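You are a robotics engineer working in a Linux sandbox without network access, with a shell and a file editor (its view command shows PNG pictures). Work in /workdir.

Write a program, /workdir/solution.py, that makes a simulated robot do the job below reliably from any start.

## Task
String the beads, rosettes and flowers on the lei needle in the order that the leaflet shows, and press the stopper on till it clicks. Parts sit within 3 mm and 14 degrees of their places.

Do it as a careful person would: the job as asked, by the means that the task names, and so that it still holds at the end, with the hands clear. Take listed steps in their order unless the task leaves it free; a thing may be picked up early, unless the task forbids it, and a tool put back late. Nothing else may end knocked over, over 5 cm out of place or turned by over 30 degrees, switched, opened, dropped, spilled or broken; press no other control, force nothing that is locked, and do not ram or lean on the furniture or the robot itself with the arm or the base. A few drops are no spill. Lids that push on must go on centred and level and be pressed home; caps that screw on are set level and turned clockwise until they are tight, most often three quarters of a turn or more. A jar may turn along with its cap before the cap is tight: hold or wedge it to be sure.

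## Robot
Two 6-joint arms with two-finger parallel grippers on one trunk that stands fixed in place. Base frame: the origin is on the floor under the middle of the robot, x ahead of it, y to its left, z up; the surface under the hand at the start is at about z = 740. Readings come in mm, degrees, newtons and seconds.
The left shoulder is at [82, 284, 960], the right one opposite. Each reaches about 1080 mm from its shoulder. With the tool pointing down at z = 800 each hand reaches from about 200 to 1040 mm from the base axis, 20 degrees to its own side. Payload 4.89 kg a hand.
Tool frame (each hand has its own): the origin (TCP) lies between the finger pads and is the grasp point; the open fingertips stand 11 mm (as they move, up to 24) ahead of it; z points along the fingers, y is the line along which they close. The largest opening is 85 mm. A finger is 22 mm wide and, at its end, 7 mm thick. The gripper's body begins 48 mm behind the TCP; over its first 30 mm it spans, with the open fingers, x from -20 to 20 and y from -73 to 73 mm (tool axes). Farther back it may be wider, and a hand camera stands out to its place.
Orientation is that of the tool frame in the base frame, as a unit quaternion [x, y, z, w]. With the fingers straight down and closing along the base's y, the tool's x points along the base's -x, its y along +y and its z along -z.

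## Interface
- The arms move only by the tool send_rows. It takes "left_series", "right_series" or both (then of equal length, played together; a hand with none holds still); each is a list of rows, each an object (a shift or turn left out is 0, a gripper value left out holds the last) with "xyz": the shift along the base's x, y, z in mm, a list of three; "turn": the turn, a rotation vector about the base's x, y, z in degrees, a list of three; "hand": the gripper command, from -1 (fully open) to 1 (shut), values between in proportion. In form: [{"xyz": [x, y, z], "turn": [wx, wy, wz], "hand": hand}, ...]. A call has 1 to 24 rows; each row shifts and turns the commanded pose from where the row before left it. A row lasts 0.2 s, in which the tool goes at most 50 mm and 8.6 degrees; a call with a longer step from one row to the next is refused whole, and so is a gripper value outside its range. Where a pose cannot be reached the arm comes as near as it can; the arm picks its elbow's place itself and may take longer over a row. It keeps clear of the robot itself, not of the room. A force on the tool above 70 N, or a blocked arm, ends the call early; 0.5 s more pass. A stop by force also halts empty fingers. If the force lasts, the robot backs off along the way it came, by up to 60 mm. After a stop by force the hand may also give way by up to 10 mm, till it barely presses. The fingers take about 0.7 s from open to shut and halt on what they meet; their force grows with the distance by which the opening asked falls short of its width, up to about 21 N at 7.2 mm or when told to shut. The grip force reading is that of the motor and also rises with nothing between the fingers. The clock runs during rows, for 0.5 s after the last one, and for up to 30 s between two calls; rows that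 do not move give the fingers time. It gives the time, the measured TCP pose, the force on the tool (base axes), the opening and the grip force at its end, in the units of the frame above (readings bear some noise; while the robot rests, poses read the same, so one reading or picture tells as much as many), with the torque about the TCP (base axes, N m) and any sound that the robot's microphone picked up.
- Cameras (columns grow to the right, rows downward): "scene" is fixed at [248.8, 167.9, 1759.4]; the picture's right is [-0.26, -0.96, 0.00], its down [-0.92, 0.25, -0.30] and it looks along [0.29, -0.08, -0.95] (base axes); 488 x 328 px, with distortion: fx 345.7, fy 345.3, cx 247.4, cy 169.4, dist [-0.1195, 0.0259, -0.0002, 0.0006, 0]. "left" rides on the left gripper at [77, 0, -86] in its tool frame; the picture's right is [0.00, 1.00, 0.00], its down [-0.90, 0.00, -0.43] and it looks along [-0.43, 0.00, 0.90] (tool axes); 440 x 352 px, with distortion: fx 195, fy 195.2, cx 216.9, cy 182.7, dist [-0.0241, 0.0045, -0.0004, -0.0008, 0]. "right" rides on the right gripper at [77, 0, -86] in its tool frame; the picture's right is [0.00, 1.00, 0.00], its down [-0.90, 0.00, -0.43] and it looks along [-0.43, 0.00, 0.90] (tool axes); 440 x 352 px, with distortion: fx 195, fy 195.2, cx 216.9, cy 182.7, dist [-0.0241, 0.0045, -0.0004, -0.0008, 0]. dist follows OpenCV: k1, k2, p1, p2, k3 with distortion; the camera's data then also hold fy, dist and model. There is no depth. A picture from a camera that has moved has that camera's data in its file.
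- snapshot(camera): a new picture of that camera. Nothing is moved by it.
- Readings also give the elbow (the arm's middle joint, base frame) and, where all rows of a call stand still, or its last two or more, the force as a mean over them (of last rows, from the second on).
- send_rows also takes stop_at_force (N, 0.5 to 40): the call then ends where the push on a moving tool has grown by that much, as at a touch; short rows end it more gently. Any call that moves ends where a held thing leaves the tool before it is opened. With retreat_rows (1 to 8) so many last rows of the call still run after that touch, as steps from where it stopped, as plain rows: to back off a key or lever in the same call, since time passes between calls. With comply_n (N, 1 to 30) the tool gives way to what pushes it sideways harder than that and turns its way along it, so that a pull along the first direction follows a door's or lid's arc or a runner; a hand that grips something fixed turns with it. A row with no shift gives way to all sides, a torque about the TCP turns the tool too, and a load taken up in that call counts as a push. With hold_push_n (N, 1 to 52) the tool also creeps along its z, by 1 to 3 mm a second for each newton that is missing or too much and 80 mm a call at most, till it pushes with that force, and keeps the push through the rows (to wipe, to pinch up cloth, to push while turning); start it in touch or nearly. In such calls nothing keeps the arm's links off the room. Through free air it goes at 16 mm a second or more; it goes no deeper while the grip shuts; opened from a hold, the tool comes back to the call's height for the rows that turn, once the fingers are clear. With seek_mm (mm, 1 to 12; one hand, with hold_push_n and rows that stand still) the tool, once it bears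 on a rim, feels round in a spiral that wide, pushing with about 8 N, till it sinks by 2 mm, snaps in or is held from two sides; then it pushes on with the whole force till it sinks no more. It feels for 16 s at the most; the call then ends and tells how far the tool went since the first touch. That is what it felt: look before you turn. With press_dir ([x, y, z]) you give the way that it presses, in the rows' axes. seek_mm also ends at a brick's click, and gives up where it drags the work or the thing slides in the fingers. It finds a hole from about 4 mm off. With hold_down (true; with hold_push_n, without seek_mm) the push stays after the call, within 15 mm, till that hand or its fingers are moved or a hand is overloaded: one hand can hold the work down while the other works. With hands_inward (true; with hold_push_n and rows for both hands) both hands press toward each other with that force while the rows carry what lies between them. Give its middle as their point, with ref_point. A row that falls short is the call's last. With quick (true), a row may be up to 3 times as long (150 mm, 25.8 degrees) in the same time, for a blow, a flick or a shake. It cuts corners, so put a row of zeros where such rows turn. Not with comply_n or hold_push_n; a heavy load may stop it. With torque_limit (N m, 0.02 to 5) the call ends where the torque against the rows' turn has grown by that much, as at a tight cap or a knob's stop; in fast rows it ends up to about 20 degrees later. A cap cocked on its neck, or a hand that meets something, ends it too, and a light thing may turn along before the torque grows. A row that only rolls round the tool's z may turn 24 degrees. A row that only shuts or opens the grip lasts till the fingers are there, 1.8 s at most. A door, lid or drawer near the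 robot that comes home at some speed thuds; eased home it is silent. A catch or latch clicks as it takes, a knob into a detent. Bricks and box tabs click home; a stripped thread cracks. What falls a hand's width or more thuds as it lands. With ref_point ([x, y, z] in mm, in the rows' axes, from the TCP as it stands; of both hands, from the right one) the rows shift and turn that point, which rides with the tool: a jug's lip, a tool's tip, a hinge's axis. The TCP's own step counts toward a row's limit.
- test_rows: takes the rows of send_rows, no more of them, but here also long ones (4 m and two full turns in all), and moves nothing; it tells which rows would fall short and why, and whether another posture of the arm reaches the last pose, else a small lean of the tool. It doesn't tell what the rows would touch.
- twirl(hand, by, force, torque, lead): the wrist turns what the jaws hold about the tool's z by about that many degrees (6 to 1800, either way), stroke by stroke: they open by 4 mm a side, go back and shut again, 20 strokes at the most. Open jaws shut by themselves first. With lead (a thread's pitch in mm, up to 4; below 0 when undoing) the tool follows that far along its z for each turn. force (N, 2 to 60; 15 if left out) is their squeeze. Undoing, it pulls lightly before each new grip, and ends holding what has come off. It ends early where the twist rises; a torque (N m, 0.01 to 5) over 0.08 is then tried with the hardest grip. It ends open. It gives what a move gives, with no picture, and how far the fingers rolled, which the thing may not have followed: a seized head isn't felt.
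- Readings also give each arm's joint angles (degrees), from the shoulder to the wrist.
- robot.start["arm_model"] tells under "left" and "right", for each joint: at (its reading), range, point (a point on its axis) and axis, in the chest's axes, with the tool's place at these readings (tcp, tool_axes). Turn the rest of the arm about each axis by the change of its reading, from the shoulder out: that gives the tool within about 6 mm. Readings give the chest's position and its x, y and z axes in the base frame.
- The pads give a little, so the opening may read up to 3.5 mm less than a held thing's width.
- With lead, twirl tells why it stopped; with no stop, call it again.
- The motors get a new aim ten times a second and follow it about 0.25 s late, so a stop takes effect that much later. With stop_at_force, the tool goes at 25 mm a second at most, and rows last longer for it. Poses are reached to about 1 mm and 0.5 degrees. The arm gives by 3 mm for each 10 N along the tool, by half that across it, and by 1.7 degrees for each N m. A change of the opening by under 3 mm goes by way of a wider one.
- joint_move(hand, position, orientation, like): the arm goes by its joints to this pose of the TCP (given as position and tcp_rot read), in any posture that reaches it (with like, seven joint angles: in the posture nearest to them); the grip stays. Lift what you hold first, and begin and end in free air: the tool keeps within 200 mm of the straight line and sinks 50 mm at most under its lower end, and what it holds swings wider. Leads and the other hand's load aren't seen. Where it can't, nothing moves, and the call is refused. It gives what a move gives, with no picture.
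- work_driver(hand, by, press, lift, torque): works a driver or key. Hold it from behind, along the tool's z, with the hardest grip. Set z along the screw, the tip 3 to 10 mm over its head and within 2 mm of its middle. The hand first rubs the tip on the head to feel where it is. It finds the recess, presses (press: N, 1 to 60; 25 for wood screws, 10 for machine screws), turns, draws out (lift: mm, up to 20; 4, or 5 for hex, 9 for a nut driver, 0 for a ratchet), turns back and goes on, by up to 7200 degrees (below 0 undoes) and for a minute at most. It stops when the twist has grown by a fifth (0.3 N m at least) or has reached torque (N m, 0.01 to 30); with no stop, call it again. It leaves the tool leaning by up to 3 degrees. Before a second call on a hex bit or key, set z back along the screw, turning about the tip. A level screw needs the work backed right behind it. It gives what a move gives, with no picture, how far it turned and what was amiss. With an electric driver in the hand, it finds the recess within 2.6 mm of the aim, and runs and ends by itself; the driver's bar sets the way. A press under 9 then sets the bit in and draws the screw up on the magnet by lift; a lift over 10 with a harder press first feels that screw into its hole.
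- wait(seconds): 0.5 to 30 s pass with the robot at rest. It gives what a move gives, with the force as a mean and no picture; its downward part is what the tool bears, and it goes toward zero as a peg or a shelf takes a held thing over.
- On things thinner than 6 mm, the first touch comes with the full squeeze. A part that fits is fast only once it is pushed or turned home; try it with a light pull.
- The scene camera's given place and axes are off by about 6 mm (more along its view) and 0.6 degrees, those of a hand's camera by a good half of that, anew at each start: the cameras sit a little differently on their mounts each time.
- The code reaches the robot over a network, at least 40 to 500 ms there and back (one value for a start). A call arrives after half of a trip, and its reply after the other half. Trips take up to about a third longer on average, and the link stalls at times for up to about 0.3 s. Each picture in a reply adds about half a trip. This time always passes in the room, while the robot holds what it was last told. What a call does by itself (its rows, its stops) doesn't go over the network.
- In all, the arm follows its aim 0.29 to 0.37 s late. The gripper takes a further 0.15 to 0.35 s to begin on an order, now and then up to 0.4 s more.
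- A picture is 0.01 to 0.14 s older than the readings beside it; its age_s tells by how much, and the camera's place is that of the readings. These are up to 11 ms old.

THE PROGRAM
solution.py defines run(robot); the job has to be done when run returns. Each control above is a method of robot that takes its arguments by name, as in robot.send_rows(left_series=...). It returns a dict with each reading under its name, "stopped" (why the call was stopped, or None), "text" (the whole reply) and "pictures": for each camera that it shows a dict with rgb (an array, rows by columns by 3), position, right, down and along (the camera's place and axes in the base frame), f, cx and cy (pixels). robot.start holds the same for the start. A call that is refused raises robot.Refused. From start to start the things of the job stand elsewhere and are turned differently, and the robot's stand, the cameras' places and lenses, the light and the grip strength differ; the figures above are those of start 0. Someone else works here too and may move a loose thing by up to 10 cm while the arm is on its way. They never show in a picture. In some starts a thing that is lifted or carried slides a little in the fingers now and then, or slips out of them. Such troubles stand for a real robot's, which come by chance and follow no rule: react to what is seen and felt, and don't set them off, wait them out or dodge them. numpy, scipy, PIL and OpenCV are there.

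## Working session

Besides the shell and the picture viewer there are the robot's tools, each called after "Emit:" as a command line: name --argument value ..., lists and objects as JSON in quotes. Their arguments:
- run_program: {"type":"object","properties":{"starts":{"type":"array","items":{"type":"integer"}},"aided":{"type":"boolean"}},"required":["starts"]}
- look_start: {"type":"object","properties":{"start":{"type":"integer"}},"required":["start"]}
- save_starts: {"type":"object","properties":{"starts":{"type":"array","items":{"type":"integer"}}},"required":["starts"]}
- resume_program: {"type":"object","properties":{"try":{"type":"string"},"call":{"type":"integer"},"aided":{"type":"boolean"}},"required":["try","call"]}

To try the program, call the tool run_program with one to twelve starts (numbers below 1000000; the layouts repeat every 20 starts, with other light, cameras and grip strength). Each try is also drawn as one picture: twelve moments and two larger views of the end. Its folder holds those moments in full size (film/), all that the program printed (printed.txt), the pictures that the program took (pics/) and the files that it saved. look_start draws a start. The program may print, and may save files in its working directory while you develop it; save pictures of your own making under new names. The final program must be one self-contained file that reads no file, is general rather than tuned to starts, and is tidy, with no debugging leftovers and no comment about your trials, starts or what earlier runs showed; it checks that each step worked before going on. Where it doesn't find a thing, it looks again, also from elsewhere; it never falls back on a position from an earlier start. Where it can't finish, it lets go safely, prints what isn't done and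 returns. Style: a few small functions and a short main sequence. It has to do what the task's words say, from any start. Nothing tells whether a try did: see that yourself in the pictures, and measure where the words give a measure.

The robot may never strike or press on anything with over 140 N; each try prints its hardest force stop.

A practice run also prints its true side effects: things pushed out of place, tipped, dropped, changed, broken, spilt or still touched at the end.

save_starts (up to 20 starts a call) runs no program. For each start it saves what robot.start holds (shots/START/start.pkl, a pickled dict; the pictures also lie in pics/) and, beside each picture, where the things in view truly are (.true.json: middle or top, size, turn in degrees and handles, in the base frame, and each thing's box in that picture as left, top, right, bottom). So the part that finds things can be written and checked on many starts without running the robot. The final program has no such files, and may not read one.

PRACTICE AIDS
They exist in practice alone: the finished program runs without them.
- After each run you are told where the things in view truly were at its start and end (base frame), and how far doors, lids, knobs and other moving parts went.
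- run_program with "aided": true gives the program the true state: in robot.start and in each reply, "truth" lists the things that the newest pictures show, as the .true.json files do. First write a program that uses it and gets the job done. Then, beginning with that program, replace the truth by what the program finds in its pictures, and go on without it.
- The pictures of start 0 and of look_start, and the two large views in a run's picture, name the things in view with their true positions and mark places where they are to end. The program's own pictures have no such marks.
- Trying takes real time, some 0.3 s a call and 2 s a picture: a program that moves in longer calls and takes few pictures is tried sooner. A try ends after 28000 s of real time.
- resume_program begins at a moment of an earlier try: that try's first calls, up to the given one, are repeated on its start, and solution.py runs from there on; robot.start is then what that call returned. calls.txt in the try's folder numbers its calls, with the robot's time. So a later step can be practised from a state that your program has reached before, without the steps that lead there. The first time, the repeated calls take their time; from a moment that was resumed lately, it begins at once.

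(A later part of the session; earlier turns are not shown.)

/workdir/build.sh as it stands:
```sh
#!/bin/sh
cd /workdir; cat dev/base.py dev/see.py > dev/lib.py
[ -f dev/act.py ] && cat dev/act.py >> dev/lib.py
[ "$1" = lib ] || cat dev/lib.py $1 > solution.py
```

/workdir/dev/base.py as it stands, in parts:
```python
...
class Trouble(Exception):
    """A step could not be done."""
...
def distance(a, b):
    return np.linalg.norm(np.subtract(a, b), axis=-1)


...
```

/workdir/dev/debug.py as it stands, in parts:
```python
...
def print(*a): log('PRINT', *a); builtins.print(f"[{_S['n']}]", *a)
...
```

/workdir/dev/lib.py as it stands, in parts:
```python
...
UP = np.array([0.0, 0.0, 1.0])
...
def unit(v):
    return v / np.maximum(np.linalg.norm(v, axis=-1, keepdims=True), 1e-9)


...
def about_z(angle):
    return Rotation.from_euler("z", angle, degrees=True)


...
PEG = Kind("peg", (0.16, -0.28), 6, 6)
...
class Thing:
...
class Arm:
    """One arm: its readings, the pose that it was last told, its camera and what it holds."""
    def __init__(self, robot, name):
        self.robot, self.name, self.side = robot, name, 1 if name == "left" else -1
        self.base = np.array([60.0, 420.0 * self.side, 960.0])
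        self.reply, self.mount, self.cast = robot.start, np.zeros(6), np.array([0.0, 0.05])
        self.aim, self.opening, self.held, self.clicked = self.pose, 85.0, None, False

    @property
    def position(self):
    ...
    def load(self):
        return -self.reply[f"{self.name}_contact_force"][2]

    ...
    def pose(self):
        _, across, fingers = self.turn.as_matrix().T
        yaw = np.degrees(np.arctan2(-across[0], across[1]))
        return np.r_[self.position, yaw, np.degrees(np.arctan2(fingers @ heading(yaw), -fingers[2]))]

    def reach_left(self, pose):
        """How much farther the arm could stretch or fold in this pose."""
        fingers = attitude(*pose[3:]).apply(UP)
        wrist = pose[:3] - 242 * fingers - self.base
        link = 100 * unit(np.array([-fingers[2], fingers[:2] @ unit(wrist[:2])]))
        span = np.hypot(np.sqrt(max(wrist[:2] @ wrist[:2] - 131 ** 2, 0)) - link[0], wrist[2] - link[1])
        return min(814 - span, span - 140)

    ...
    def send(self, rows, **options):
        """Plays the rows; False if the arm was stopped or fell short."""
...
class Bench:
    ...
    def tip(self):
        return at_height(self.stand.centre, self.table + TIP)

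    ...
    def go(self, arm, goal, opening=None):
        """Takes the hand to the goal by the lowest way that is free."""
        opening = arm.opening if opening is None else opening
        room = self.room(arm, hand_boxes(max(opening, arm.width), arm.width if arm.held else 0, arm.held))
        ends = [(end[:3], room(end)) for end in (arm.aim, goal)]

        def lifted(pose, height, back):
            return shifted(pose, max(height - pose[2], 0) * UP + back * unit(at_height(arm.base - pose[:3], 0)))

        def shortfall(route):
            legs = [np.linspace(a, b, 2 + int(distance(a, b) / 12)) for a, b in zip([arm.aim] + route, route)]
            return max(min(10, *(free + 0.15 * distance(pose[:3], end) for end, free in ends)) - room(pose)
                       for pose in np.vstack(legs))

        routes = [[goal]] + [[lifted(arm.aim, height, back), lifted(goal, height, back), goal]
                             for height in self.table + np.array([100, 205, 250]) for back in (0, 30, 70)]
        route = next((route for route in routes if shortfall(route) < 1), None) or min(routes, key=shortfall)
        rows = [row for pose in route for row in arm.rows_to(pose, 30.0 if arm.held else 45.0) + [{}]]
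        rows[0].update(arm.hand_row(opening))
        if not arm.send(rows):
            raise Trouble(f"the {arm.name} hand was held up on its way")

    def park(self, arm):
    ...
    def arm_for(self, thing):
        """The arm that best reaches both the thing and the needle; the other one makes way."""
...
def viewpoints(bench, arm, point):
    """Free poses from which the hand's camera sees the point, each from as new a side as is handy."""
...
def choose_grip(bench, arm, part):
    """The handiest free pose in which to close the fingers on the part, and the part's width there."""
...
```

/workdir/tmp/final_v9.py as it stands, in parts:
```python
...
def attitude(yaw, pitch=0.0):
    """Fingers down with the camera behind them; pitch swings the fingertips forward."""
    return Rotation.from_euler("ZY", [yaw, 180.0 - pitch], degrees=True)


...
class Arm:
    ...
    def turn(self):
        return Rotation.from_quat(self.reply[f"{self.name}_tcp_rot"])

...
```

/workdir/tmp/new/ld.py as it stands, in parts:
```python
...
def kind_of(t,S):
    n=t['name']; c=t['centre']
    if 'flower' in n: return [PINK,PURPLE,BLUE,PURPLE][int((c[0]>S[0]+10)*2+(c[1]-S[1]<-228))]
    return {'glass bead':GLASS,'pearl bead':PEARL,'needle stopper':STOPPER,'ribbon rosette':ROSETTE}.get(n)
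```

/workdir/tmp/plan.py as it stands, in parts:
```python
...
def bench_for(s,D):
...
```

View /workdir/tmp/o.png

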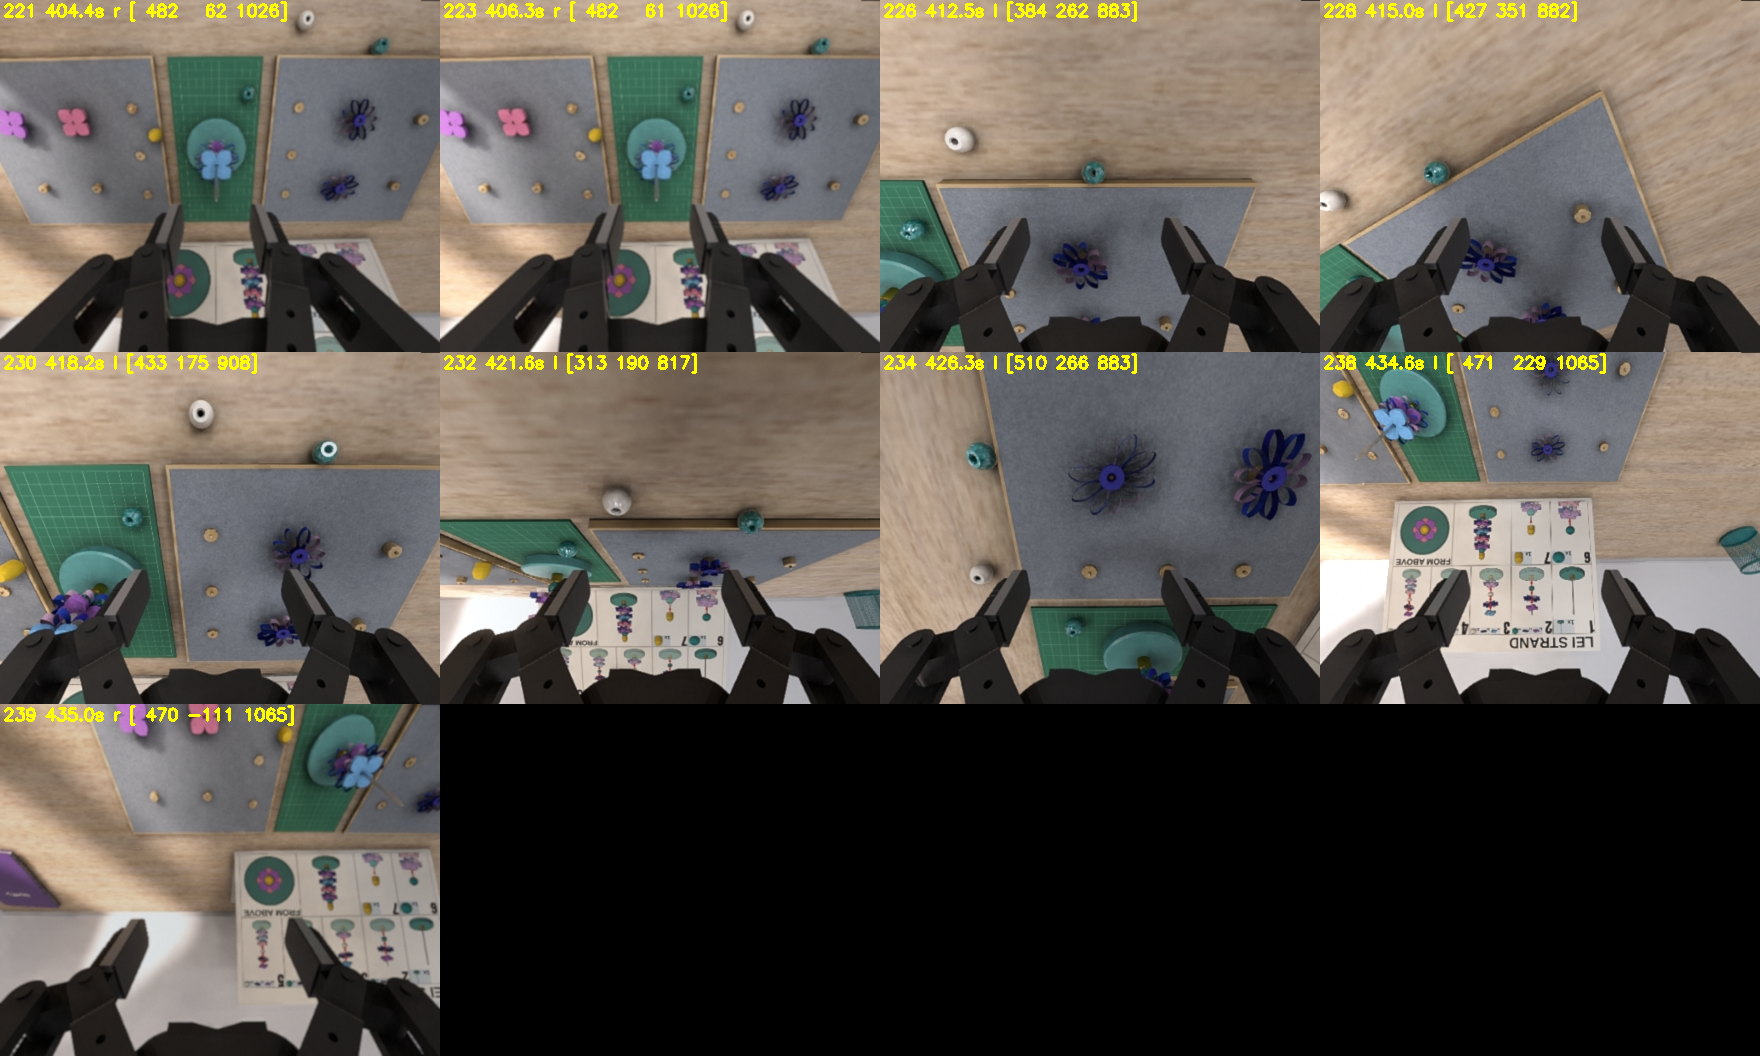

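```bash
cd /workdir && cat > solution.py <<'EOF'
def run(robot):
    print(robot.start["text"][:2500])
    print([k for k in robot.start])
    m = robot.wait(seconds=0.5)
    print(m["text"][:900])
EOF
```

```text
(no output)
```

Emit:
resume_program --try "029_start85" --call 235

```text
start 85: the program ran to its end; ended at 431 s after 1 calls; force stops 0; side effects: none; picture: runs/030_start85/film.png
truly, at the start (base frame, mm): glass bead middle [436.0, 260.0, 749.0], turned -122.0 degrees; ribbon rosette middle [620.0, 248.0, 762.0], turned -73.0 degrees; lei flower middle [520.0, -210.0, 761.0], turned -56.0 degrees; pearl bead middle [645.0, 9.0, 750.0], turned 59.0 degrees; ribbon rosette middle [620.0, 341.0, 762.0], turned -22.0 degrees; lei flower middle [620.0, -125.0, 761.0], turned -5.0 degrees; glass bead middle [610.0, 440.0, 747.0], turned 10.0 degrees; ribbon rosette middle [520.0, 249.0, 762.0], turned 29.0 degrees; lei flower middle [520.0, -125.0, 761.0], turned 46.0 degrees; pearl bead middle [411.0, 165.0, 747.0], turned 128.0 degrees; ribbon rosette middle [520.0, 341.0, 762.0], turned 80.0 degrees; lei flower middle [620.0, -210.0, 761.0], turned 97.0 degrees; glass bead middle [488.0, 102.0, 750.0], turned -92.0 degrees; needle stopper middle [539.0, -23.0, 760.0], turned -80.0 degrees; lei needle stand middle [560.0, 60.0, 820.0], turned -90.0 degrees; strand cutting mat middle [570.0, 60.0, 741.0], turned -90.0 degrees
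truly, at the end (base frame, mm): glass bead middle [436.0, 260.0, 749.0], turned -123.0 degrees; ribbon rosette middle [620.0, 249.0, 762.0], turned -73.0 degrees; lei flower middle [520.0, -210.0, 761.0], turned -56.0 degrees; pearl bead middle [560.0, 61.0, 801.0], turned 109.0 degrees; ribbon rosette middle [561.0, 61.0, 811.0], turned -45.0 degrees; lei flower middle [561.0, 61.0, 816.0], turned -45.0 degrees; glass bead middle [561.0, 61.0, 776.0], turned 20.0 degrees; ribbon rosette middle [520.0, 249.0, 762.0], turned 29.0 degrees; lei flower middle [520.0, -125.0, 761.0], turned 46.0 degrees; pearl bead middle [411.0, 165.0, 747.0], turned 128.0 degrees; ribbon rosette middle [561.0, 61.0, 786.0], turned -89.0 degrees; lei flower middle [560.0, 61.0, 791.0], turned 180.0 degrees; glass bead middle [488.0, 102.0, 750.0], turned -92.0 degrees; needle stopper middle [539.0, -22.0, 760.0], turned -80.0 degrees; strand rosette board middle [570.0, 263.0, 751.0], turned -90.0 degrees; lei needle stand middle [560.0, 61.0, 820.0], turned -90.0 degrees
clock: 429.5
left_position: [465.4, 325.8, 841.5]
left_tcp_rot: [0.258, 0.908, -0.087, 0.319]
left_contact_force: [-0.5, -0.3, 1.0]
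left_moment: [-0.01, 0.04, 0.0]
left_grip_width: 85.0
left_grip_force: 0.1
left_joint angles: [-25.6, 11.3, 0.0, 158.9, 193.9, 58.6, -50.5]
left_elbow: [137.3, 452.2, 1378.7]
left hand out of reach, approached as far as the arm can: row 11 (row 11: the arm would meet the robot's body; short by 4.0 mm and 2.0 degrees)
right_position: [457.2, -400.2, 970.2]
right_tcp_rot: [-0.384, 0.924, 0.002, 0.002]
right_contact_force: [0.4, 0.1, 0.0]
right_moment: [-0.02, 0.04, 0.02]
right_grip_width: 44.7
right_grip_force: 0.1
right_joint angles: [-17.0, -11.1, 0.0, 126.0, 114.9, 89.7, -62.1]
right_elbow: [-16.9, -387.4, 1377.0]
left joints allow a turn about the tool's z of: [120.0, -220.0]
chest position: [0.1, 0.1, 960.1]
chest axes: [[1.0, 0.0001, -0.0001], [-0.0001, 1.0, -0.0001], [0.0001, 0.0001, 1.0]]
['stopped', 'text', 'clock', 'left_position', 'left_tcp_rot', 'left_contact_force', 'left_moment', 'left_grip_width', 'left_grip_force', 'left_joint angles', 'left_elbow', 'left hand out of reach, approached as far as the arm can', 'right_position', 'right_tcp_rot', 'right_contact_force', 'right_moment', 'right_grip_width', 'right_grip_force', 'right_joint angles', 'right_elbow', "left joints allow a turn about the tool's z of", 'chest position', 'chest axes', 'pictures', 'arm_model']
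clock: 430.8
left_position: [465.2, 326.0, 841.6]
left_tcp_rot: [0.258, 0.908, -0.087, 0.319]
left_contact_force: [-0.1, 0.1, 0.1]
left_mean force: [-0.22, -0.01, 0.03]
left_moment: [0.02, -0.02, -0.04]
left_grip_width: 85.0
left_grip_force: 0.0
left_joint angles: [-25.7, 11.2, 0.0, 158.8, 193.6, 58.5, -50.7]
left_elbow: [137.1, 450.7, 1376.1]
right_position: [457.1, -400.3, 970.2]
right_tcp_rot: [-0.384, 0.924, 0.002, 0.001]
right_contact_force: [-0.7, 0.6, 0.5]
right_mean force: [0.2, 0.31, 0.19]
right_moment: [0.01, -0.01, 0.02]
right_grip_width: 44.7
right_grip_force: 0.1
right_joint angles: [-17.0, -11.1, 0.0, 126.0, 114.9, 89.7, -62.1]
right_elbow: [-16.9, -387.4, 1377.0]
chest position: [0.0, -0.0, 960.1]
chest axes: [[1.0, 0.0, 0.0], [0.0, 1.0, 0.0], [0.0, 0.0, 1.0]]
```

```bash
cd /workdir && cp tmp/final_v9.py solution.py && cat > tmp/fold.py <<'EOF'
import sys; sys.path.insert(0,'/workdir/dev')
from lib import *
class R: 
    start={'left_position':[465.4,325.8,841.5],'left_tcp_rot':[0.258,0.908,-0.087,0.319]}
a=Arm(R,'left'); print(a.pose, a.reach_left(a.pose), a.reach_left(a.pose)+140)
import pickle,glob
f=sorted(glob.glob('/workdir/shots/*/start.pkl'))[0]
s=pickle.load(open(f,'rb')); import pprint; pprint.pprint(s['arm_model']['left'],width=200)
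EOF
./build.sh lib; python tmp/fold.py; grep -l "held up" runs/*/printed.txt runs/*/log.txt 2>/dev/null; grep -h "reach" runs/*/log.txt | cut -c1-330 | head -20
```

```text
[465.4        325.8        841.5        -31.59138983  38.60842966] 22.95709056588686 162.95709056588686
{'at': [-9.38, 2.12, 0.0, 105.22, 107.34, 90.0, -9.36],
 'axis': [[0.0, 0.0, -1.0], [-0.163, 0.9866, 0.0], [0.0, 0.0, 0.0], [-0.163, 0.9866, 0.0], [0.163, -0.9866, 0.0], [0.9866, 0.163, 0.0], [0.0, 0.0, 1.0]],
 'point': [[60.0, 420.0, 0.0], [82.5, 283.8, 0.0], [82.5, 283.8, 0.0], [76.7, 415.7, 424.7], [445.9, 476.7, 307.9], [466.6, 351.4, 307.9], [565.2, 367.7, 207.9]],
 'range': [[-170.0, 170.0], [-95.0, 112.0], [0.0, 0.0], [2.0, 164.0], [-66.0, 273.0], [-170.0, 170.0], [-175.0, 175.0]],
 'slides': [False, False, False, False, False, False, False],
 'tcp': [565.2, 367.7, 65.9],
 'tool_axes': [[-1.0, -0.0004, 0.0], [-0.0004, 1.0, 0.0], [0.0, 0.0, -1.0]]}
runs/013_start22/printed.txt
runs/013_start34/printed.txt
runs/013_start36/printed.txt
runs/029_start85/printed.txt
runs/013_start22/log.txt
runs/013_start34/log.txt
runs/013_start36/log.txt
[  40   66.4]      > l 7  [932.  224.9 957.7] F [ 0.3  0.1 -0.3] w 85.2 0.0  left hand out of reach, approached as far as the arm can: row 6 (row 6: joint 3 at its end (1 is at the shoulder); short by 11.0 mm and 0.0 degrees)
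[  62  105.0]      > l 7  [932.4 228.2 958.7] F [0.1 0.5 0.6] w 85.2 0.0  left hand out of reach, approached as far as the arm can: row 6 (row 6: joint 3 at its end (1 is at the shoulder); short by 11.0 mm and 0.0 degrees)
[  84  143.9]      > l 7  [933.  225.8 961.2] F [ 0.5 -1.3  0.1] w 85.2 0.0  left hand out of reach, approached as far as the arm can: row 6 (row 6: joint 3 at its end (1 is at the shoulder); short by 7.0 mm and 0.0 degrees)
[ 106  182.5]      > l 7  [933.4 224.2 959.3] F [ 0.4  0.2 -0.4] w 85.2 0.0  left hand out of reach, approached as far as the arm can: row 6 (row 6: joint 3 at its end (1 is at the shoulder); short by 8.0 mm and 0.0 degrees)
[ 128  220.3]      > l 7  [933.9 224.9 960.2] F [-0.5  0.5 -0.6] w 85.2 0.1  left hand out of reach, approached as far as the arm can: row 6 (row 6: joint 3 at its end (1 is at the shoulder); short by 6.0 mm and 0.0 degrees)
[ 150  258.1]      > l 7  [933.1 223.2 964.2] F [-0.3  0.1 -0.1] w 85.2 0.0  left hand out of reach, approached as far as the arm can: row 6 (row 6: joint 3 at its end (1 is at the shoulder); short by 5.0 mm and 0.0 degrees)
[ 172  296.4]      > l 7  [935.6 225.6 962.4] F [ 0.1  0.  -0.3] w 85.2 0.0  left hand out of reach, approached as far as the arm can: row 6 (row 6: joint 3 at its end (1 is at the shoulder); short by 4.0 mm and 0.0 degrees)
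[ 202  346.3]      > l 6  [962.  285.2 907.7] F [-0.7  0.   0. ] w 85.2 0.1  left hand out of reach, approached as far as the arm can: row 4 (row 4: joint 3 at its end (1 is at the shoulder); short by 28.0 mm and 0.0 degrees)
[ 448  625.1]      > r 7  [877.1 -36.1 924.5] F [-0.5 -0.5 -0.4] w 85.3 0.1  right hand out of reach, approached as far as the arm can: row 5 (row 5: joint 3 at its end (1 is at the shoulder); short by 21.0 mm and 0.0 degrees)
[ 471  659.9]      > r 7  [875.3 -30.1 923.1] F [-0.6 -0.1  0.4] w 85.3 0.1  right hand out of reach, approached as far as the arm can: row 5 (row 5: joint 3 at its end (1 is at the shoulder); short by 20.0 mm and 0.0 degrees)
[ 494  695.5]      > r 7  [876.7 -31.4 925.9] F [ 0.3 -0.9 -0.2] w 85.3 0.2  right hand out of reach, approached as far as the arm can: row 5 (row 5: joint 3 at its end (1 is at the shoulder); short by 13.0 mm and 0.0 degrees)
[ 517  731.2]      > r 7  [877.8 -30.1 923.1] F [ 0.3 -0.3  0. ] w 85.3 0.1  right hand out of reach, approached as far as the arm can: row 5 (row 5: joint 3 at its end (1 is at the shoulder); short by 26.0 mm and 0.0 degrees)
[ 540  765.7]      > r 7  [878.8 -30.8 926.1] F [ 0.6 -0.8  0.2] w 85.3 0.0  right hand out of reach, approached as far as the arm can: row 5 (row 5: joint 3 at its end (1 is at the shoulder); short by 12.0 mm and 0.0 degrees)
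[ 563  802.7]      > r 7  [877.5 -29.2 931.6] F [ 0.   0.5 -0.5] w 85.3 0.2  right hand out of reach, approached as far as the arm can: row 5 (row 5: joint 3 at its end (1 is at the shoulder); short by 11.0 mm and 0.0 degrees)
[ 586  837.1]      > r 7  [875.9 -25.  935.5] F [-1.   0.4 -0.3] w 85.3 0.0  right hand out of reach, approached as far as the arm can: row 5 (row 5: joint 3 at its end (1 is at the shoulder); short by 5.0 mm and 0.0 degrees)
[ 609  872.6]      > r 7  [879.4 -28.6 931.7] F [-0.6  0.5  0.1] w 85.3 0.0  right hand out of reach, approached as far as the arm can: row 5 (row 5: joint 3 at its end (1 is at the shoulder); short by 12.0 mm and 0.0 degrees)
```

```bash
cd /workdir && cat > tmp/tail_probe.py <<'EOF'


def run(robot):
    import pickle
    out = []
    for name, side in (("left", 1), ("right", -1)):
        arm = Arm(robot, name)
        ys = (-50, 100, 200, 300, 420, 540) if side == 1 else (100, 300)
        for y, z, yaw, pitch in product(ys, (752, 840, 960), (-135, -90, -45, 0, 45, 90, 135), (-60, -25, 0, 25, 40)):
            if side == -1 and z != 840:
                continue
            first = np.array([650.0, y * side, z, yaw * side, pitch])
            mid = np.array([650.0, y * side, z, 0, 0])
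            rows = [{"xyz": (mid[:3] - arm.position).tolist(), "turn": (attitude(0, 0) * arm.turn.inv()).as_rotvec(degrees=True).tolist()},
                    {"turn": [0, 0, float(first[3])]},
                    {"turn": (attitude(*first[3:]) * attitude(first[3], 0).inv()).as_rotvec(degrees=True).tolist()}]
            rows += [{"xyz": [-18, 0, 0]}] * 21
            try:
                r = robot.test_rows(**{f"{name}_series": rows})
                out.append((name, first, r["text"]))
            except robot.Refused as e:
                out.append((name, first, "REFUSED " + str(e)))
    pickle.dump(out, open("probe.pkl", "wb"))
    print(len(out))
EOF
./build.sh tmp/tail_probe.py
```

```text
(no output)
```

Emit:
resume_program --try "029_start85" --call 1

```text
start 85: the program ran to its end; ended at 207 s after 700 calls; force stops 0; side effects: none; picture: runs/031_start85/film.png
truly, at the start (base frame, mm): glass bead middle [436.0, 260.0, 749.0], turned -122.0 degrees; ribbon rosette middle [620.0, 248.0, 762.0], turned -73.0 degrees; lei flower middle [520.0, -210.0, 761.0], turned -56.0 degrees; pearl bead middle [645.0, 9.0, 750.0], turned 59.0 degrees; ribbon rosette middle [620.0, 341.0, 762.0], turned -22.0 degrees; lei flower middle [620.0, -125.0, 761.0], turned -5.0 degrees; glass bead middle [610.0, 440.0, 747.0], turned 10.0 degrees; ribbon rosette middle [520.0, 249.0, 762.0], turned 29.0 degrees; lei flower middle [520.0, -125.0, 761.0], turned 46.0 degrees; pearl bead middle [411.0, 165.0, 747.0], turned 128.0 degrees; ribbon rosette middle [520.0, 341.0, 762.0], turned 80.0 degrees; lei flower middle [620.0, -210.0, 761.0], turned 97.0 degrees; glass bead middle [488.0, 102.0, 750.0], turned -92.0 degrees; needle stopper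 middle [539.0, -23.0, 760.0], turned -80.0 degrees; lei needle stand middle [560.0, 60.0, 820.0], turned -90.0 degrees; strand cutting mat middle [570.0, 60.0, 741.0], turned -90.0 degrees
truly, at the end (base frame, mm): glass bead middle [436.0, 260.0, 749.0], turned -122.0 degrees; ribbon rosette middle [620.0, 248.0, 762.0], turned -73.0 degrees; lei flower middle [520.0, -210.0, 761.0], turned -56.0 degrees; pearl bead middle [645.0, 9.0, 750.0], turned 59.0 degrees; ribbon rosette middle [620.0, 341.0, 762.0], turned -22.0 degrees; lei flower middle [620.0, -125.0, 761.0], turned -5.0 degrees; glass bead middle [610.0, 440.0, 747.0], turned 10.0 degrees; ribbon rosette middle [520.0, 249.0, 762.0], turned 29.0 degrees; lei flower middle [520.0, -125.0, 761.0], turned 46.0 degrees; pearl bead middle [411.0, 165.0, 747.0], turned 128.0 degrees; ribbon rosette middle [520.0, 341.0, 762.0], turned 80.0 degrees; lei flower middle [620.0, -210.0, 761.0], turned 97.0 degrees; glass bead middle [488.0, 102.0, 750.0], turned -92.0 degrees; needle stopper middle [539.0, -23.0, 760.0], turned -80.0 degrees; strand petal board middle [570.0, -143.0, 751.0], turned -90.0 degrees; strand rosette board middle [570.0, 263.0, 751.0], turned -90.0 degrees
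700
```

```bash
cd /workdir && cp tmp/final_v9.py solution.py && python - <<'EOF'
import pickle,collections,re
o=pickle.load(open('runs/031_start85/probe.pkl','rb'))
c=collections.Counter(re.sub(r'[-\d.]+','#',t)[:170] for _,_,t in o)
for k,v in c.most_common(14): print(v,repr(k))
for i in (150,160,350,352,389): print(o[i][1],o[i][2][:700]); print()
EOF
```

```text
441 'every row is in reach'
24 "left hand would fall short: row #, # (row #: the arm would meet the robot's body; short by # mm and # degrees; no clear posture reaches the last pose from here; it does w"
22 "left hand would fall short: row # (row #: the arm would meet the robot's body; short by # mm and # degrees; no clear posture reaches the last pose from here; it does with"
20 "left hand would fall short: row #, #, #, # (row #: the arm would meet the robot's body; short by # mm and # degrees; another posture of the arm reaches the last pose)"
16 "left hand would fall short: row #, #, # (row #: the arm would meet the robot's body; short by # mm and # degrees; another posture of the arm reaches the last pose)"
14 "left hand would fall short: row #, #, #, #, #, #, # (row #: the arm would meet the robot's body; short by # mm and # degrees; no clear posture reaches the last pose from "
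11 "left hand would fall short: row #, #, # (row #: the arm would meet the robot's body; short by # mm and # degrees; no clear posture reaches the last pose from here; it doe"
10 'left hand would fall short: row #, #, #, #, #, #, # (row #: joint # at its end (# is at the shoulder); short by # mm and # degrees; another posture of the arm reaches the'
10 "left hand would fall short: row #, #, #, #, #, #, #, #, # (row #: the arm would meet the robot's body; short by # mm and # degrees; no clear posture reaches the last pose"
10 "left hand would fall short: row #, #, #, #, #, #, #, # (row #: the arm would meet the robot's body; short by # mm and # degrees; no clear posture reaches the last pose fr"
9 'left hand would fall short: row #, #, #, #, #, #, #, #, #, #, #, #, #, #, #, #, #, #, #, #, #, # (row #: the arm would meet the other arm; short by # mm and # degrees; an'
9 "left hand would fall short: row #, #, #, #, #, #, #, #, #, # (row #: the arm would meet the robot's body; short by # mm and # degrees; no clear posture reaches the last p"
7 'left hand would fall short: row #, #, #, #, #, #, #, # (row #: joint # at its end (# is at the shoulder); short by # mm and # degrees; another posture of the arm reaches '
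7 "left hand would fall short: row #, # (row #: the arm would meet the robot's body; short by # mm and # degrees; another posture of the arm reaches the last pose)"
[650. 100. 840. -45. -60.] every row is in reach

[650. 100. 840.  45. -60.] every row is in reach

[ 650.  300.  840. -135.  -60.] left hand would fall short: row 23, 24 (row 23: the arm would meet the robot's body; short by 13.0 mm and 0.0 degrees; no clear posture reaches the last pose from here; it does with the tool turned by [5.0, 5.0, 13.0] degrees about the base axes)

[ 650.  300.  840. -135.    0.] every row is in reach

[ 650.  300.  960. -135.   40.] every row is in reach
```

```bash
cd /workdir && cat > tmp/fold2.py <<'EOF'
import sys; sys.path.insert(0,'/workdir/dev')
from lib import *
import pickle,collections
np.set_printoptions(precision=0,suppress=True,linewidth=200)
o=pickle.load(open('/workdir/runs/031_start85/probe.pkl','rb'))
class R: start={'left_position':[465.4,325.8,841.5],'left_tcp_rot':[0,1,0,0],'right_position':[465.4,325.8,841.5],'right_tcp_rot':[0,1,0,0]}
A={n:Arm(R,n) for n in('left','right')}
rec=[]
for n,first,t in o:
    m=re.search(r'fall short: row ([\d, ]+) \(row (\d+): ([^;]+);',t)
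    if not m: continue
    r=int(m[2]); p=first.copy(); p[0]-=18*max(r-3,0)
    rec.append((n,m[3][:30],r,p,A[n].reach_left(p),A[n].reach_left(p+[18,0,0,0,0])))
print(collections.Counter(r[1] for r in rec))
for why in set(r[1] for r in rec):
    rs=sorted([r for r in rec if r[1]==why and r[4]>0 and r[2]>2],key=lambda r:-r[4])
    print(why,len(rs), np.percentile([r[4] for r in rs],[0,25,50,75,100]) if rs else '')
    if 'other' in why: print(set((r[3][1]) for r in rs)); continue
    g=collections.defaultdict(list)
    for r in rs: g[(r[3][3]*(1 if r[0]=='left' else -1),r[3][4])].append(f"{r[3][0]:.0f},{r[3][1]:.0f},{r[3][2]:.0f}:{r[4]:.0f}")
    for k in sorted(g): print('  ',int(k[0]),int(k[1]),' '.join(g[k][:9]))
EOF
python tmp/fold2.py
```

```text
Counter({"the arm would meet the robot's": 201, 'joint 6 at its end (1 is at th': 27, 'the arm would meet the other a': 21, 'joint 3 at its end (1 is at th': 10})
the arm would meet the robot's 129 [  0.   8.  23.  67. 331.]
   -135 -60 632,100,840:296 632,-100,840:296 632,100,752:290 578,200,960:283 632,100,960:280 272,-50,752:274 524,200,840:228 488,200,752:212 380,300,960:111
   -135 -25 290,300,840:12 290,-300,840:12 380,420,840:7
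   -135 0 290,420,840:11
   -90 -60 632,540,752:331 632,540,840:328 632,540,960:324
   -90 -25 290,420,840:26 308,540,840:7
   -90 0 290,420,840:11
   -90 25 272,420,960:118 272,300,960:86 308,200,752:3
   -90 40 290,420,960:135 290,300,960:79 272,100,752:21 326,200,752:8 272,100,840:7 272,-100,840:7
   -45 0 290,420,840:11
   -45 25 308,420,960:65 272,300,960:42 362,200,752:12 398,420,752:5 398,300,752:5 344,200,840:4
   -45 40 272,540,960:105 416,200,752:38 344,420,960:38 326,100,752:33 434,300,752:23 416,200,840:17 326,100,840:10 326,-100,840:10 416,420,752:9
   0 0 290,420,840:11 308,300,752:6
   0 25 272,-50,752:225 272,100,752:73 272,300,960:49 272,540,960:49 308,420,960:39 308,200,840:12 434,420,752:11 398,300,840:10 398,-300,840:10
   0 40 290,-50,752:220 290,100,752:67 452,300,752:32 452,540,752:32 470,420,752:26 362,200,752:13 452,540,840:11 380,300,960:8 416,420,960:3
   45 0 290,420,840:11 308,300,752:6
   45 25 272,420,960:66 308,540,960:45 290,300,840:12 290,-300,840:12 380,420,840:7
   45 40 344,420,960:38 434,540,752:23 308,300,840:21 308,-300,840:21 380,540,960:15 416,420,752:9
   90 -60 290,-50,752:169 290,420,960:153 308,300,960:83 308,100,752:73 308,100,840:26 308,-100,840:26 308,200,752:6
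   90 -25 272,420,960:118 272,300,960:86 308,200,752:3
   90 0 290,420,840:11 308,300,752:6 308,540,752:6
   90 25 290,420,840:26 308,540,840:7
   90 40 272,420,840:37 290,420,752:16 326,540,840:15
   135 -60 506,300,752:118 416,100,752:114 290,540,960:111 470,200,752:110 452,200,840:43 380,100,840:37 380,-100,840:37 470,300,840:36 470,-300,840:36
   135 -25 308,420,960:65 272,300,960:42 362,200,752:12 398,420,752:5 398,300,752:5 344,200,840:4
   135 0 290,420,840:11 308,300,752:6 308,540,752:6
the arm would meet the other a 19 [ 13.  98. 138. 151. 168.]
{np.float64(100.0), np.float64(-50.0)}
joint 6 at its end (1 is at th 27 [ 36. 143. 205. 273. 329.]
   -135 -25 380,540,960:80
   -135 0 380,540,960:184 380,540,840:108 380,540,752:78
   -135 25 398,540,960:289 398,540,840:230 398,540,752:206 272,420,960:168 272,420,840:78 272,420,752:36
   -135 40 416,540,960:322 416,540,840:303 416,540,752:286 272,420,960:199 272,420,840:126 272,420,752:97
   135 -60 398,-50,752:205 398,-50,840:171 398,-50,960:161
   135 -25 380,-50,960:260 380,-50,840:223 380,-50,752:220
   135 0 380,-50,840:329 380,-50,752:315 380,-50,960:300
   135 25 398,-50,752:235
   135 40 398,-50,752:168
joint 3 at its end (1 is at th 0 
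```

```bash
cd /workdir && grep -n "span - 140\|How much farther\|self.aim, self.opening, self.held\|held up on its way" dev/*.py | grep -v lib.py && python - <<'EOF'
import re
def sub(path, a, b):
    s=open(path).read()
    if a in s:
        assert s.count(a)==1; open(path,'w').write(s.replace(a,b)); return 1
    return 0
for a,b in [
 ('''self.pose, 85.0, None, False\n''','''self.pose, 85.0, None, False\n        self.barred = []  # poses that it has failed to get to\n'''),
 ('''"""How much farther the arm could stretch or fold in this pose."""''','''"""How much farther the arm could stretch or fold in this pose, or go toward a barred one."""'''),
 ('''return min(814 - span, span - 140)''','''return min(814 - span, span - 185, *(distance(pose, other) - 25 for other in self.barred))'''),
 ('''        if not arm.send(rows):\n            raise Trouble(f"the {arm.name} hand was held up''','''        if not arm.send(rows):\n            arm.barred.append(goal)\n            raise Trouble(f"the {arm.name} hand was held up'''),
]:
    print(sum(sub(p,a,b) for p in ('dev/base.py','dev/see.py','dev/act.py')))
EOF
./build.sh lib; diff dev/lib.py tmp/final_v9.py; cat tmp/rp.py; cat tmp/plan2.py | head -60
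```

```text
dev/act.py:53:        self.aim, self.opening, self.held, self.clicked = self.pose, 85.0, None, False
dev/act.py:78:        """How much farther the arm could stretch or fold in this pose."""
dev/act.py:83:        return min(814 - span, span - 140)
dev/act.py:324:            raise Trouble(f"the {arm.name} hand was held up on its way")
1
1
1
1
435d434
<         self.barred = []  # poses that it has failed to get to
460c459
<         """How much farther the arm could stretch or fold in this pose, or go toward a barred one."""
---
>         """How much farther the arm could stretch or fold in this pose."""
465c464
<         return min(814 - span, span - 185, *(distance(pose, other) - 25 for other in self.barred))
---
>         return min(814 - span, span - 140)
706d704
<             arm.barred.append(goal)
from ld import *
import json,glob,types
def load_run(run):
    snaps=[int(l.split()[0]) for l in open(f'/workdir/runs/{run}/calls.txt') if 'snapshot' in l]
    fs=[f for f in sorted(glob.glob(f'/workdir/runs/{run}/pics/*.png')) if '/000_' not in f]
    P={}
    for f,c in zip(fs,snaps):
        j={k:np.array(v) if isinstance(v,list) else v for k,v in json.load(open(f[:-3]+'json')).items()}
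        j['rgb']=cv2.imread(f)[...,::-1].copy(); j['arm']=f.split('_')[-1][:-4]; P[c]=j
    return P
def cal(P,mid):
    out={}
    for a,side in (('left',1),('right',-1)):
        own=[View(p,width=85) for c,p in P.items() if p['arm']==a and 3<c<=31][:9]
        felt=grid(mid+(0,203*side,10),100,100,5)
        m,l=calibrate(own,at_height(felt.mean((0,1)),740))
        out[a]=m,np.nanmedian(median_over(own,felt,lambda view:view.sample(view.hue,felt)),(0,1))
    return out
from plan import *
D=load(); rng=np.random.default_rng(1)
def true_things(s):
    out=[]
    import glob
    T=json.load(open(f'../shots/{s%20}/pics/000_scene.true.json'))['things']
    for t in T:
        k=kind_of(t,D[s]['S'])
        if k is None: continue
        tl=t.get('tilt',0) or 0
        out.append(Thing(k,np.array(t['centre'],float),about_z(t['yaw'])*Rotation.from_euler('x',tl,degrees=True)))
    return out
for s in [int(x) for x in sys.argv[1:]] or D:
    b=bench_for(s,D); b.park=lambda a:None; pegs=[t for t in b.loose if t.kind is PEG]; TT=true_things(s); res=[]
    for t in TT:
        b.loose=pegs+[u for u in TT if u is not t]; a=b.arm_for(t)
        b.loose=[u for u in b.loose if distance(u.centre[:2],t.centre[:2])>8]; t0=time.time()
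        try:
            g,w=choose_grip(b,a,t); r=b.room(a,hand_boxes(w+12,w)); loc=attitude(*g[3:]).inv().apply(t.centre-g[:3])
            res.append(f"{t.kind.name[:2]}{'L' if tilt(t.kind,t.axis)>1 else ''}{'U' if w!=t.kind.width else ''} y{g[3]:.0f}p{g[4]:.0f}a{loc[0]:.0f}d{fingertip(w)-loc[2]:.1f}r{r(g):.0f}"+(f" T{time.time()-t0:.0f}" if time.time()-t0>2 else ''))
        except Trouble as e: res.append(f"!!{t.kind.name}{t.centre} {e}")
    print(s,' '.join(res),flush=True)
```

```bash
cd /workdir/tmp && cat plan.py | head -40; cat > plan3.py <<'EOF'
from plan import *
import lib
D=load()
def true_things(s):
    out=[]
    for t in json.load(open(f'../shots/{s%20}/pics/000_scene.true.json'))['things']:
        k=kind_of(t,D[s]['S'])
        if k is None: continue
        out.append(Thing(k,np.array(t['centre'],float),about_z(t['yaw'])*Rotation.from_euler('x',t.get('tilt',0) or 0,degrees=True)))
    return out
new=Arm.reach_left
def old(self,pose):
    fingers = attitude(*pose[3:]).apply(UP)
    wrist = pose[:3] - 242 * fingers - self.base
    link = 100 * unit(np.array([-fingers[2], fingers[:2] @ unit(wrist[:2])]))
    span = np.hypot(np.sqrt(max(wrist[:2] @ wrist[:2] - 131 ** 2, 0)) - link[0], wrist[2] - link[1])
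    return min(814 - span, span - 140)
for s in D:
    b=bench_for(s,D); b.park=lambda a:None; pegs=[t for t in b.loose if t.kind is PEG]; TT=true_things(s); res=[]
    for t in TT:
        if t.centre[0]>560: continue
        b.loose=pegs+[u for u in TT if u is not t]; a=b.arm_for(t); r=[]
        for f in (old,new):
            Arm.reach_left=f
            r.append((choose_grip(b,a,t)[0],np.array(list(islice(viewpoints(b,a,t.centre),6)))))
        res.append(f"{t.centre[0]:.0f},{t.centre[1]:.0f}:{'=' if np.allclose(r[0][0],r[1][0]) else 'G'}{'=' if np.allclose(r[0][1],r[1][1]) else 'V'}")
    print(s,b.tip.round(),' '.join(res),flush=True)
    if s%20==5:
        a=b.arms[0]; p=np.array([436,260,749.]); v=list(islice(viewpoints(b,a,p),6)); print(np.round(v),[round(a.reach_left(x)) for x in v])
        a.barred.append(v[1]); w=list(islice(viewpoints(b,a,p),6)); print('after barring',min(distance(x,v[1]) for x in w))
EOF
timeout 560 python plan3.py
```

```text
"""offline planning check with a kinematic fake robot"""
from ld import *
import lib, json, os, sys
def bench_for(s,D):
    f=f'bench{s}.pkl'
    class R:
        start={'left_position':[550,400,970],'right_position':[550,-400,970],'left_tcp_rot':[0,1,0,0],'right_tcp_rot':[0,1,0,0],'left_grip_width':85,'right_grip_width':85}
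    b=Bench(R); S=D[s]['S']; b.middle=at_height(S+[0,0,0],740)
    if not os.path.exists(f):
        VV=survey(D,s); b.find_furnishings(VV["left"][-5:]+VV["right"][-5:]); b.find_loose(VV["left"]+VV["right"])
        pickle.dump((b.stand.centre,[(p.kind.name,p.centre,p.turn.as_quat(),z) for p,z in b.plates],[(t.kind.name,t.centre) for t in b.loose]),open(f,'wb'))
    K={k.name:k for k in vars(lib).values() if isinstance(k,Kind)}
    st,pl,lo=pickle.load(open(f,'rb'))
    b.stand=Thing(DISC,st); b.plates=[(Thing(K[n],c,Rotation.from_quat(q)),z) for n,c,q,z in pl]; b.loose=[Thing(K[n],c) for n,c in lo]
    return b
if __name__=='__main__':
    D=load()
    for s in [int(x) for x in sys.argv[1:]] or D:
        b=bench_for(s,D); b.park=lambda a:None
        for t in b.loose:
            if t.kind is PEG or t.kind.outline is not None and s!=22: continue
            a=b.arm_for(t); t0=time.time(); out=[]
            for p in islice(viewpoints(b,a,t.centre),6):
                eye=p[:3]+attitude(*p[3:]).apply(CAMERA); d=eye-t.centre; a.aim=p
                out.append(f"{p[3]:.0f}/{p[4]:.0f}:{np.linalg.norm(d):.0f},{np.degrees(np.arccos(unit(d)[2])):.0f}@{np.degrees(np.arctan2(d[1],d[0])):.0f}")
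            print(s,a.name[0],t.kind.name[:5],t.centre[:2].round(),' '.join(out),f"{time.time()-t0:.1f}s")
20 [609.   9. 896.] 513,-122:== 500,267:=V 470,118:==
22 [759.  11. 896.] 
23 [559. 111. 896.] 420,345:== 520,-161:== 483,114:== 520,299:=V 520,-76:== 417,-151:=V 520,391:=V 451,168:=V 422,206:=V
24 [609.  10. 896.] 485,-303:== 464,-17:==
25 [560.  61. 896.] 436,260:== 520,-210:== 520,249:=V 520,-125:== 411,165:=V 520,341:=V 488,102:== 539,-23:==
[[458. 260. 793.   0.   0.]
 [508. 173. 818.   0.   0.]
 [458. 333. 793.   0.   0.]
 [425. 187. 797.   0.  40.]
 [509. 187. 793. -90.   0.]
 [513. 272. 830. -60.  40.]] [133, 222, 111, 14, 211, 76]
after barring 57.584741902695015
27 [759.  60. 896.] 
28 [660. 111. 896.] 530,-200:==
29 [659. -90. 896.] 506,-191:== 507,40:== 533,-267:==
31 [710.  10. 896.] 559,77:==
32 [659. -39. 896.] 
34 [610. -40. 896.] 485,76:== 480,-243:=V 459,-87:==
36 [710.  60. 896.] 
39 [760.  10. 896.] 
```

```bash
cd /workdir && ./build.sh && cp solution.py tmp/final_v10.py && python -m py_compile solution.py && awk 'length>120' solution.py | wc -l
```

```text
0
```

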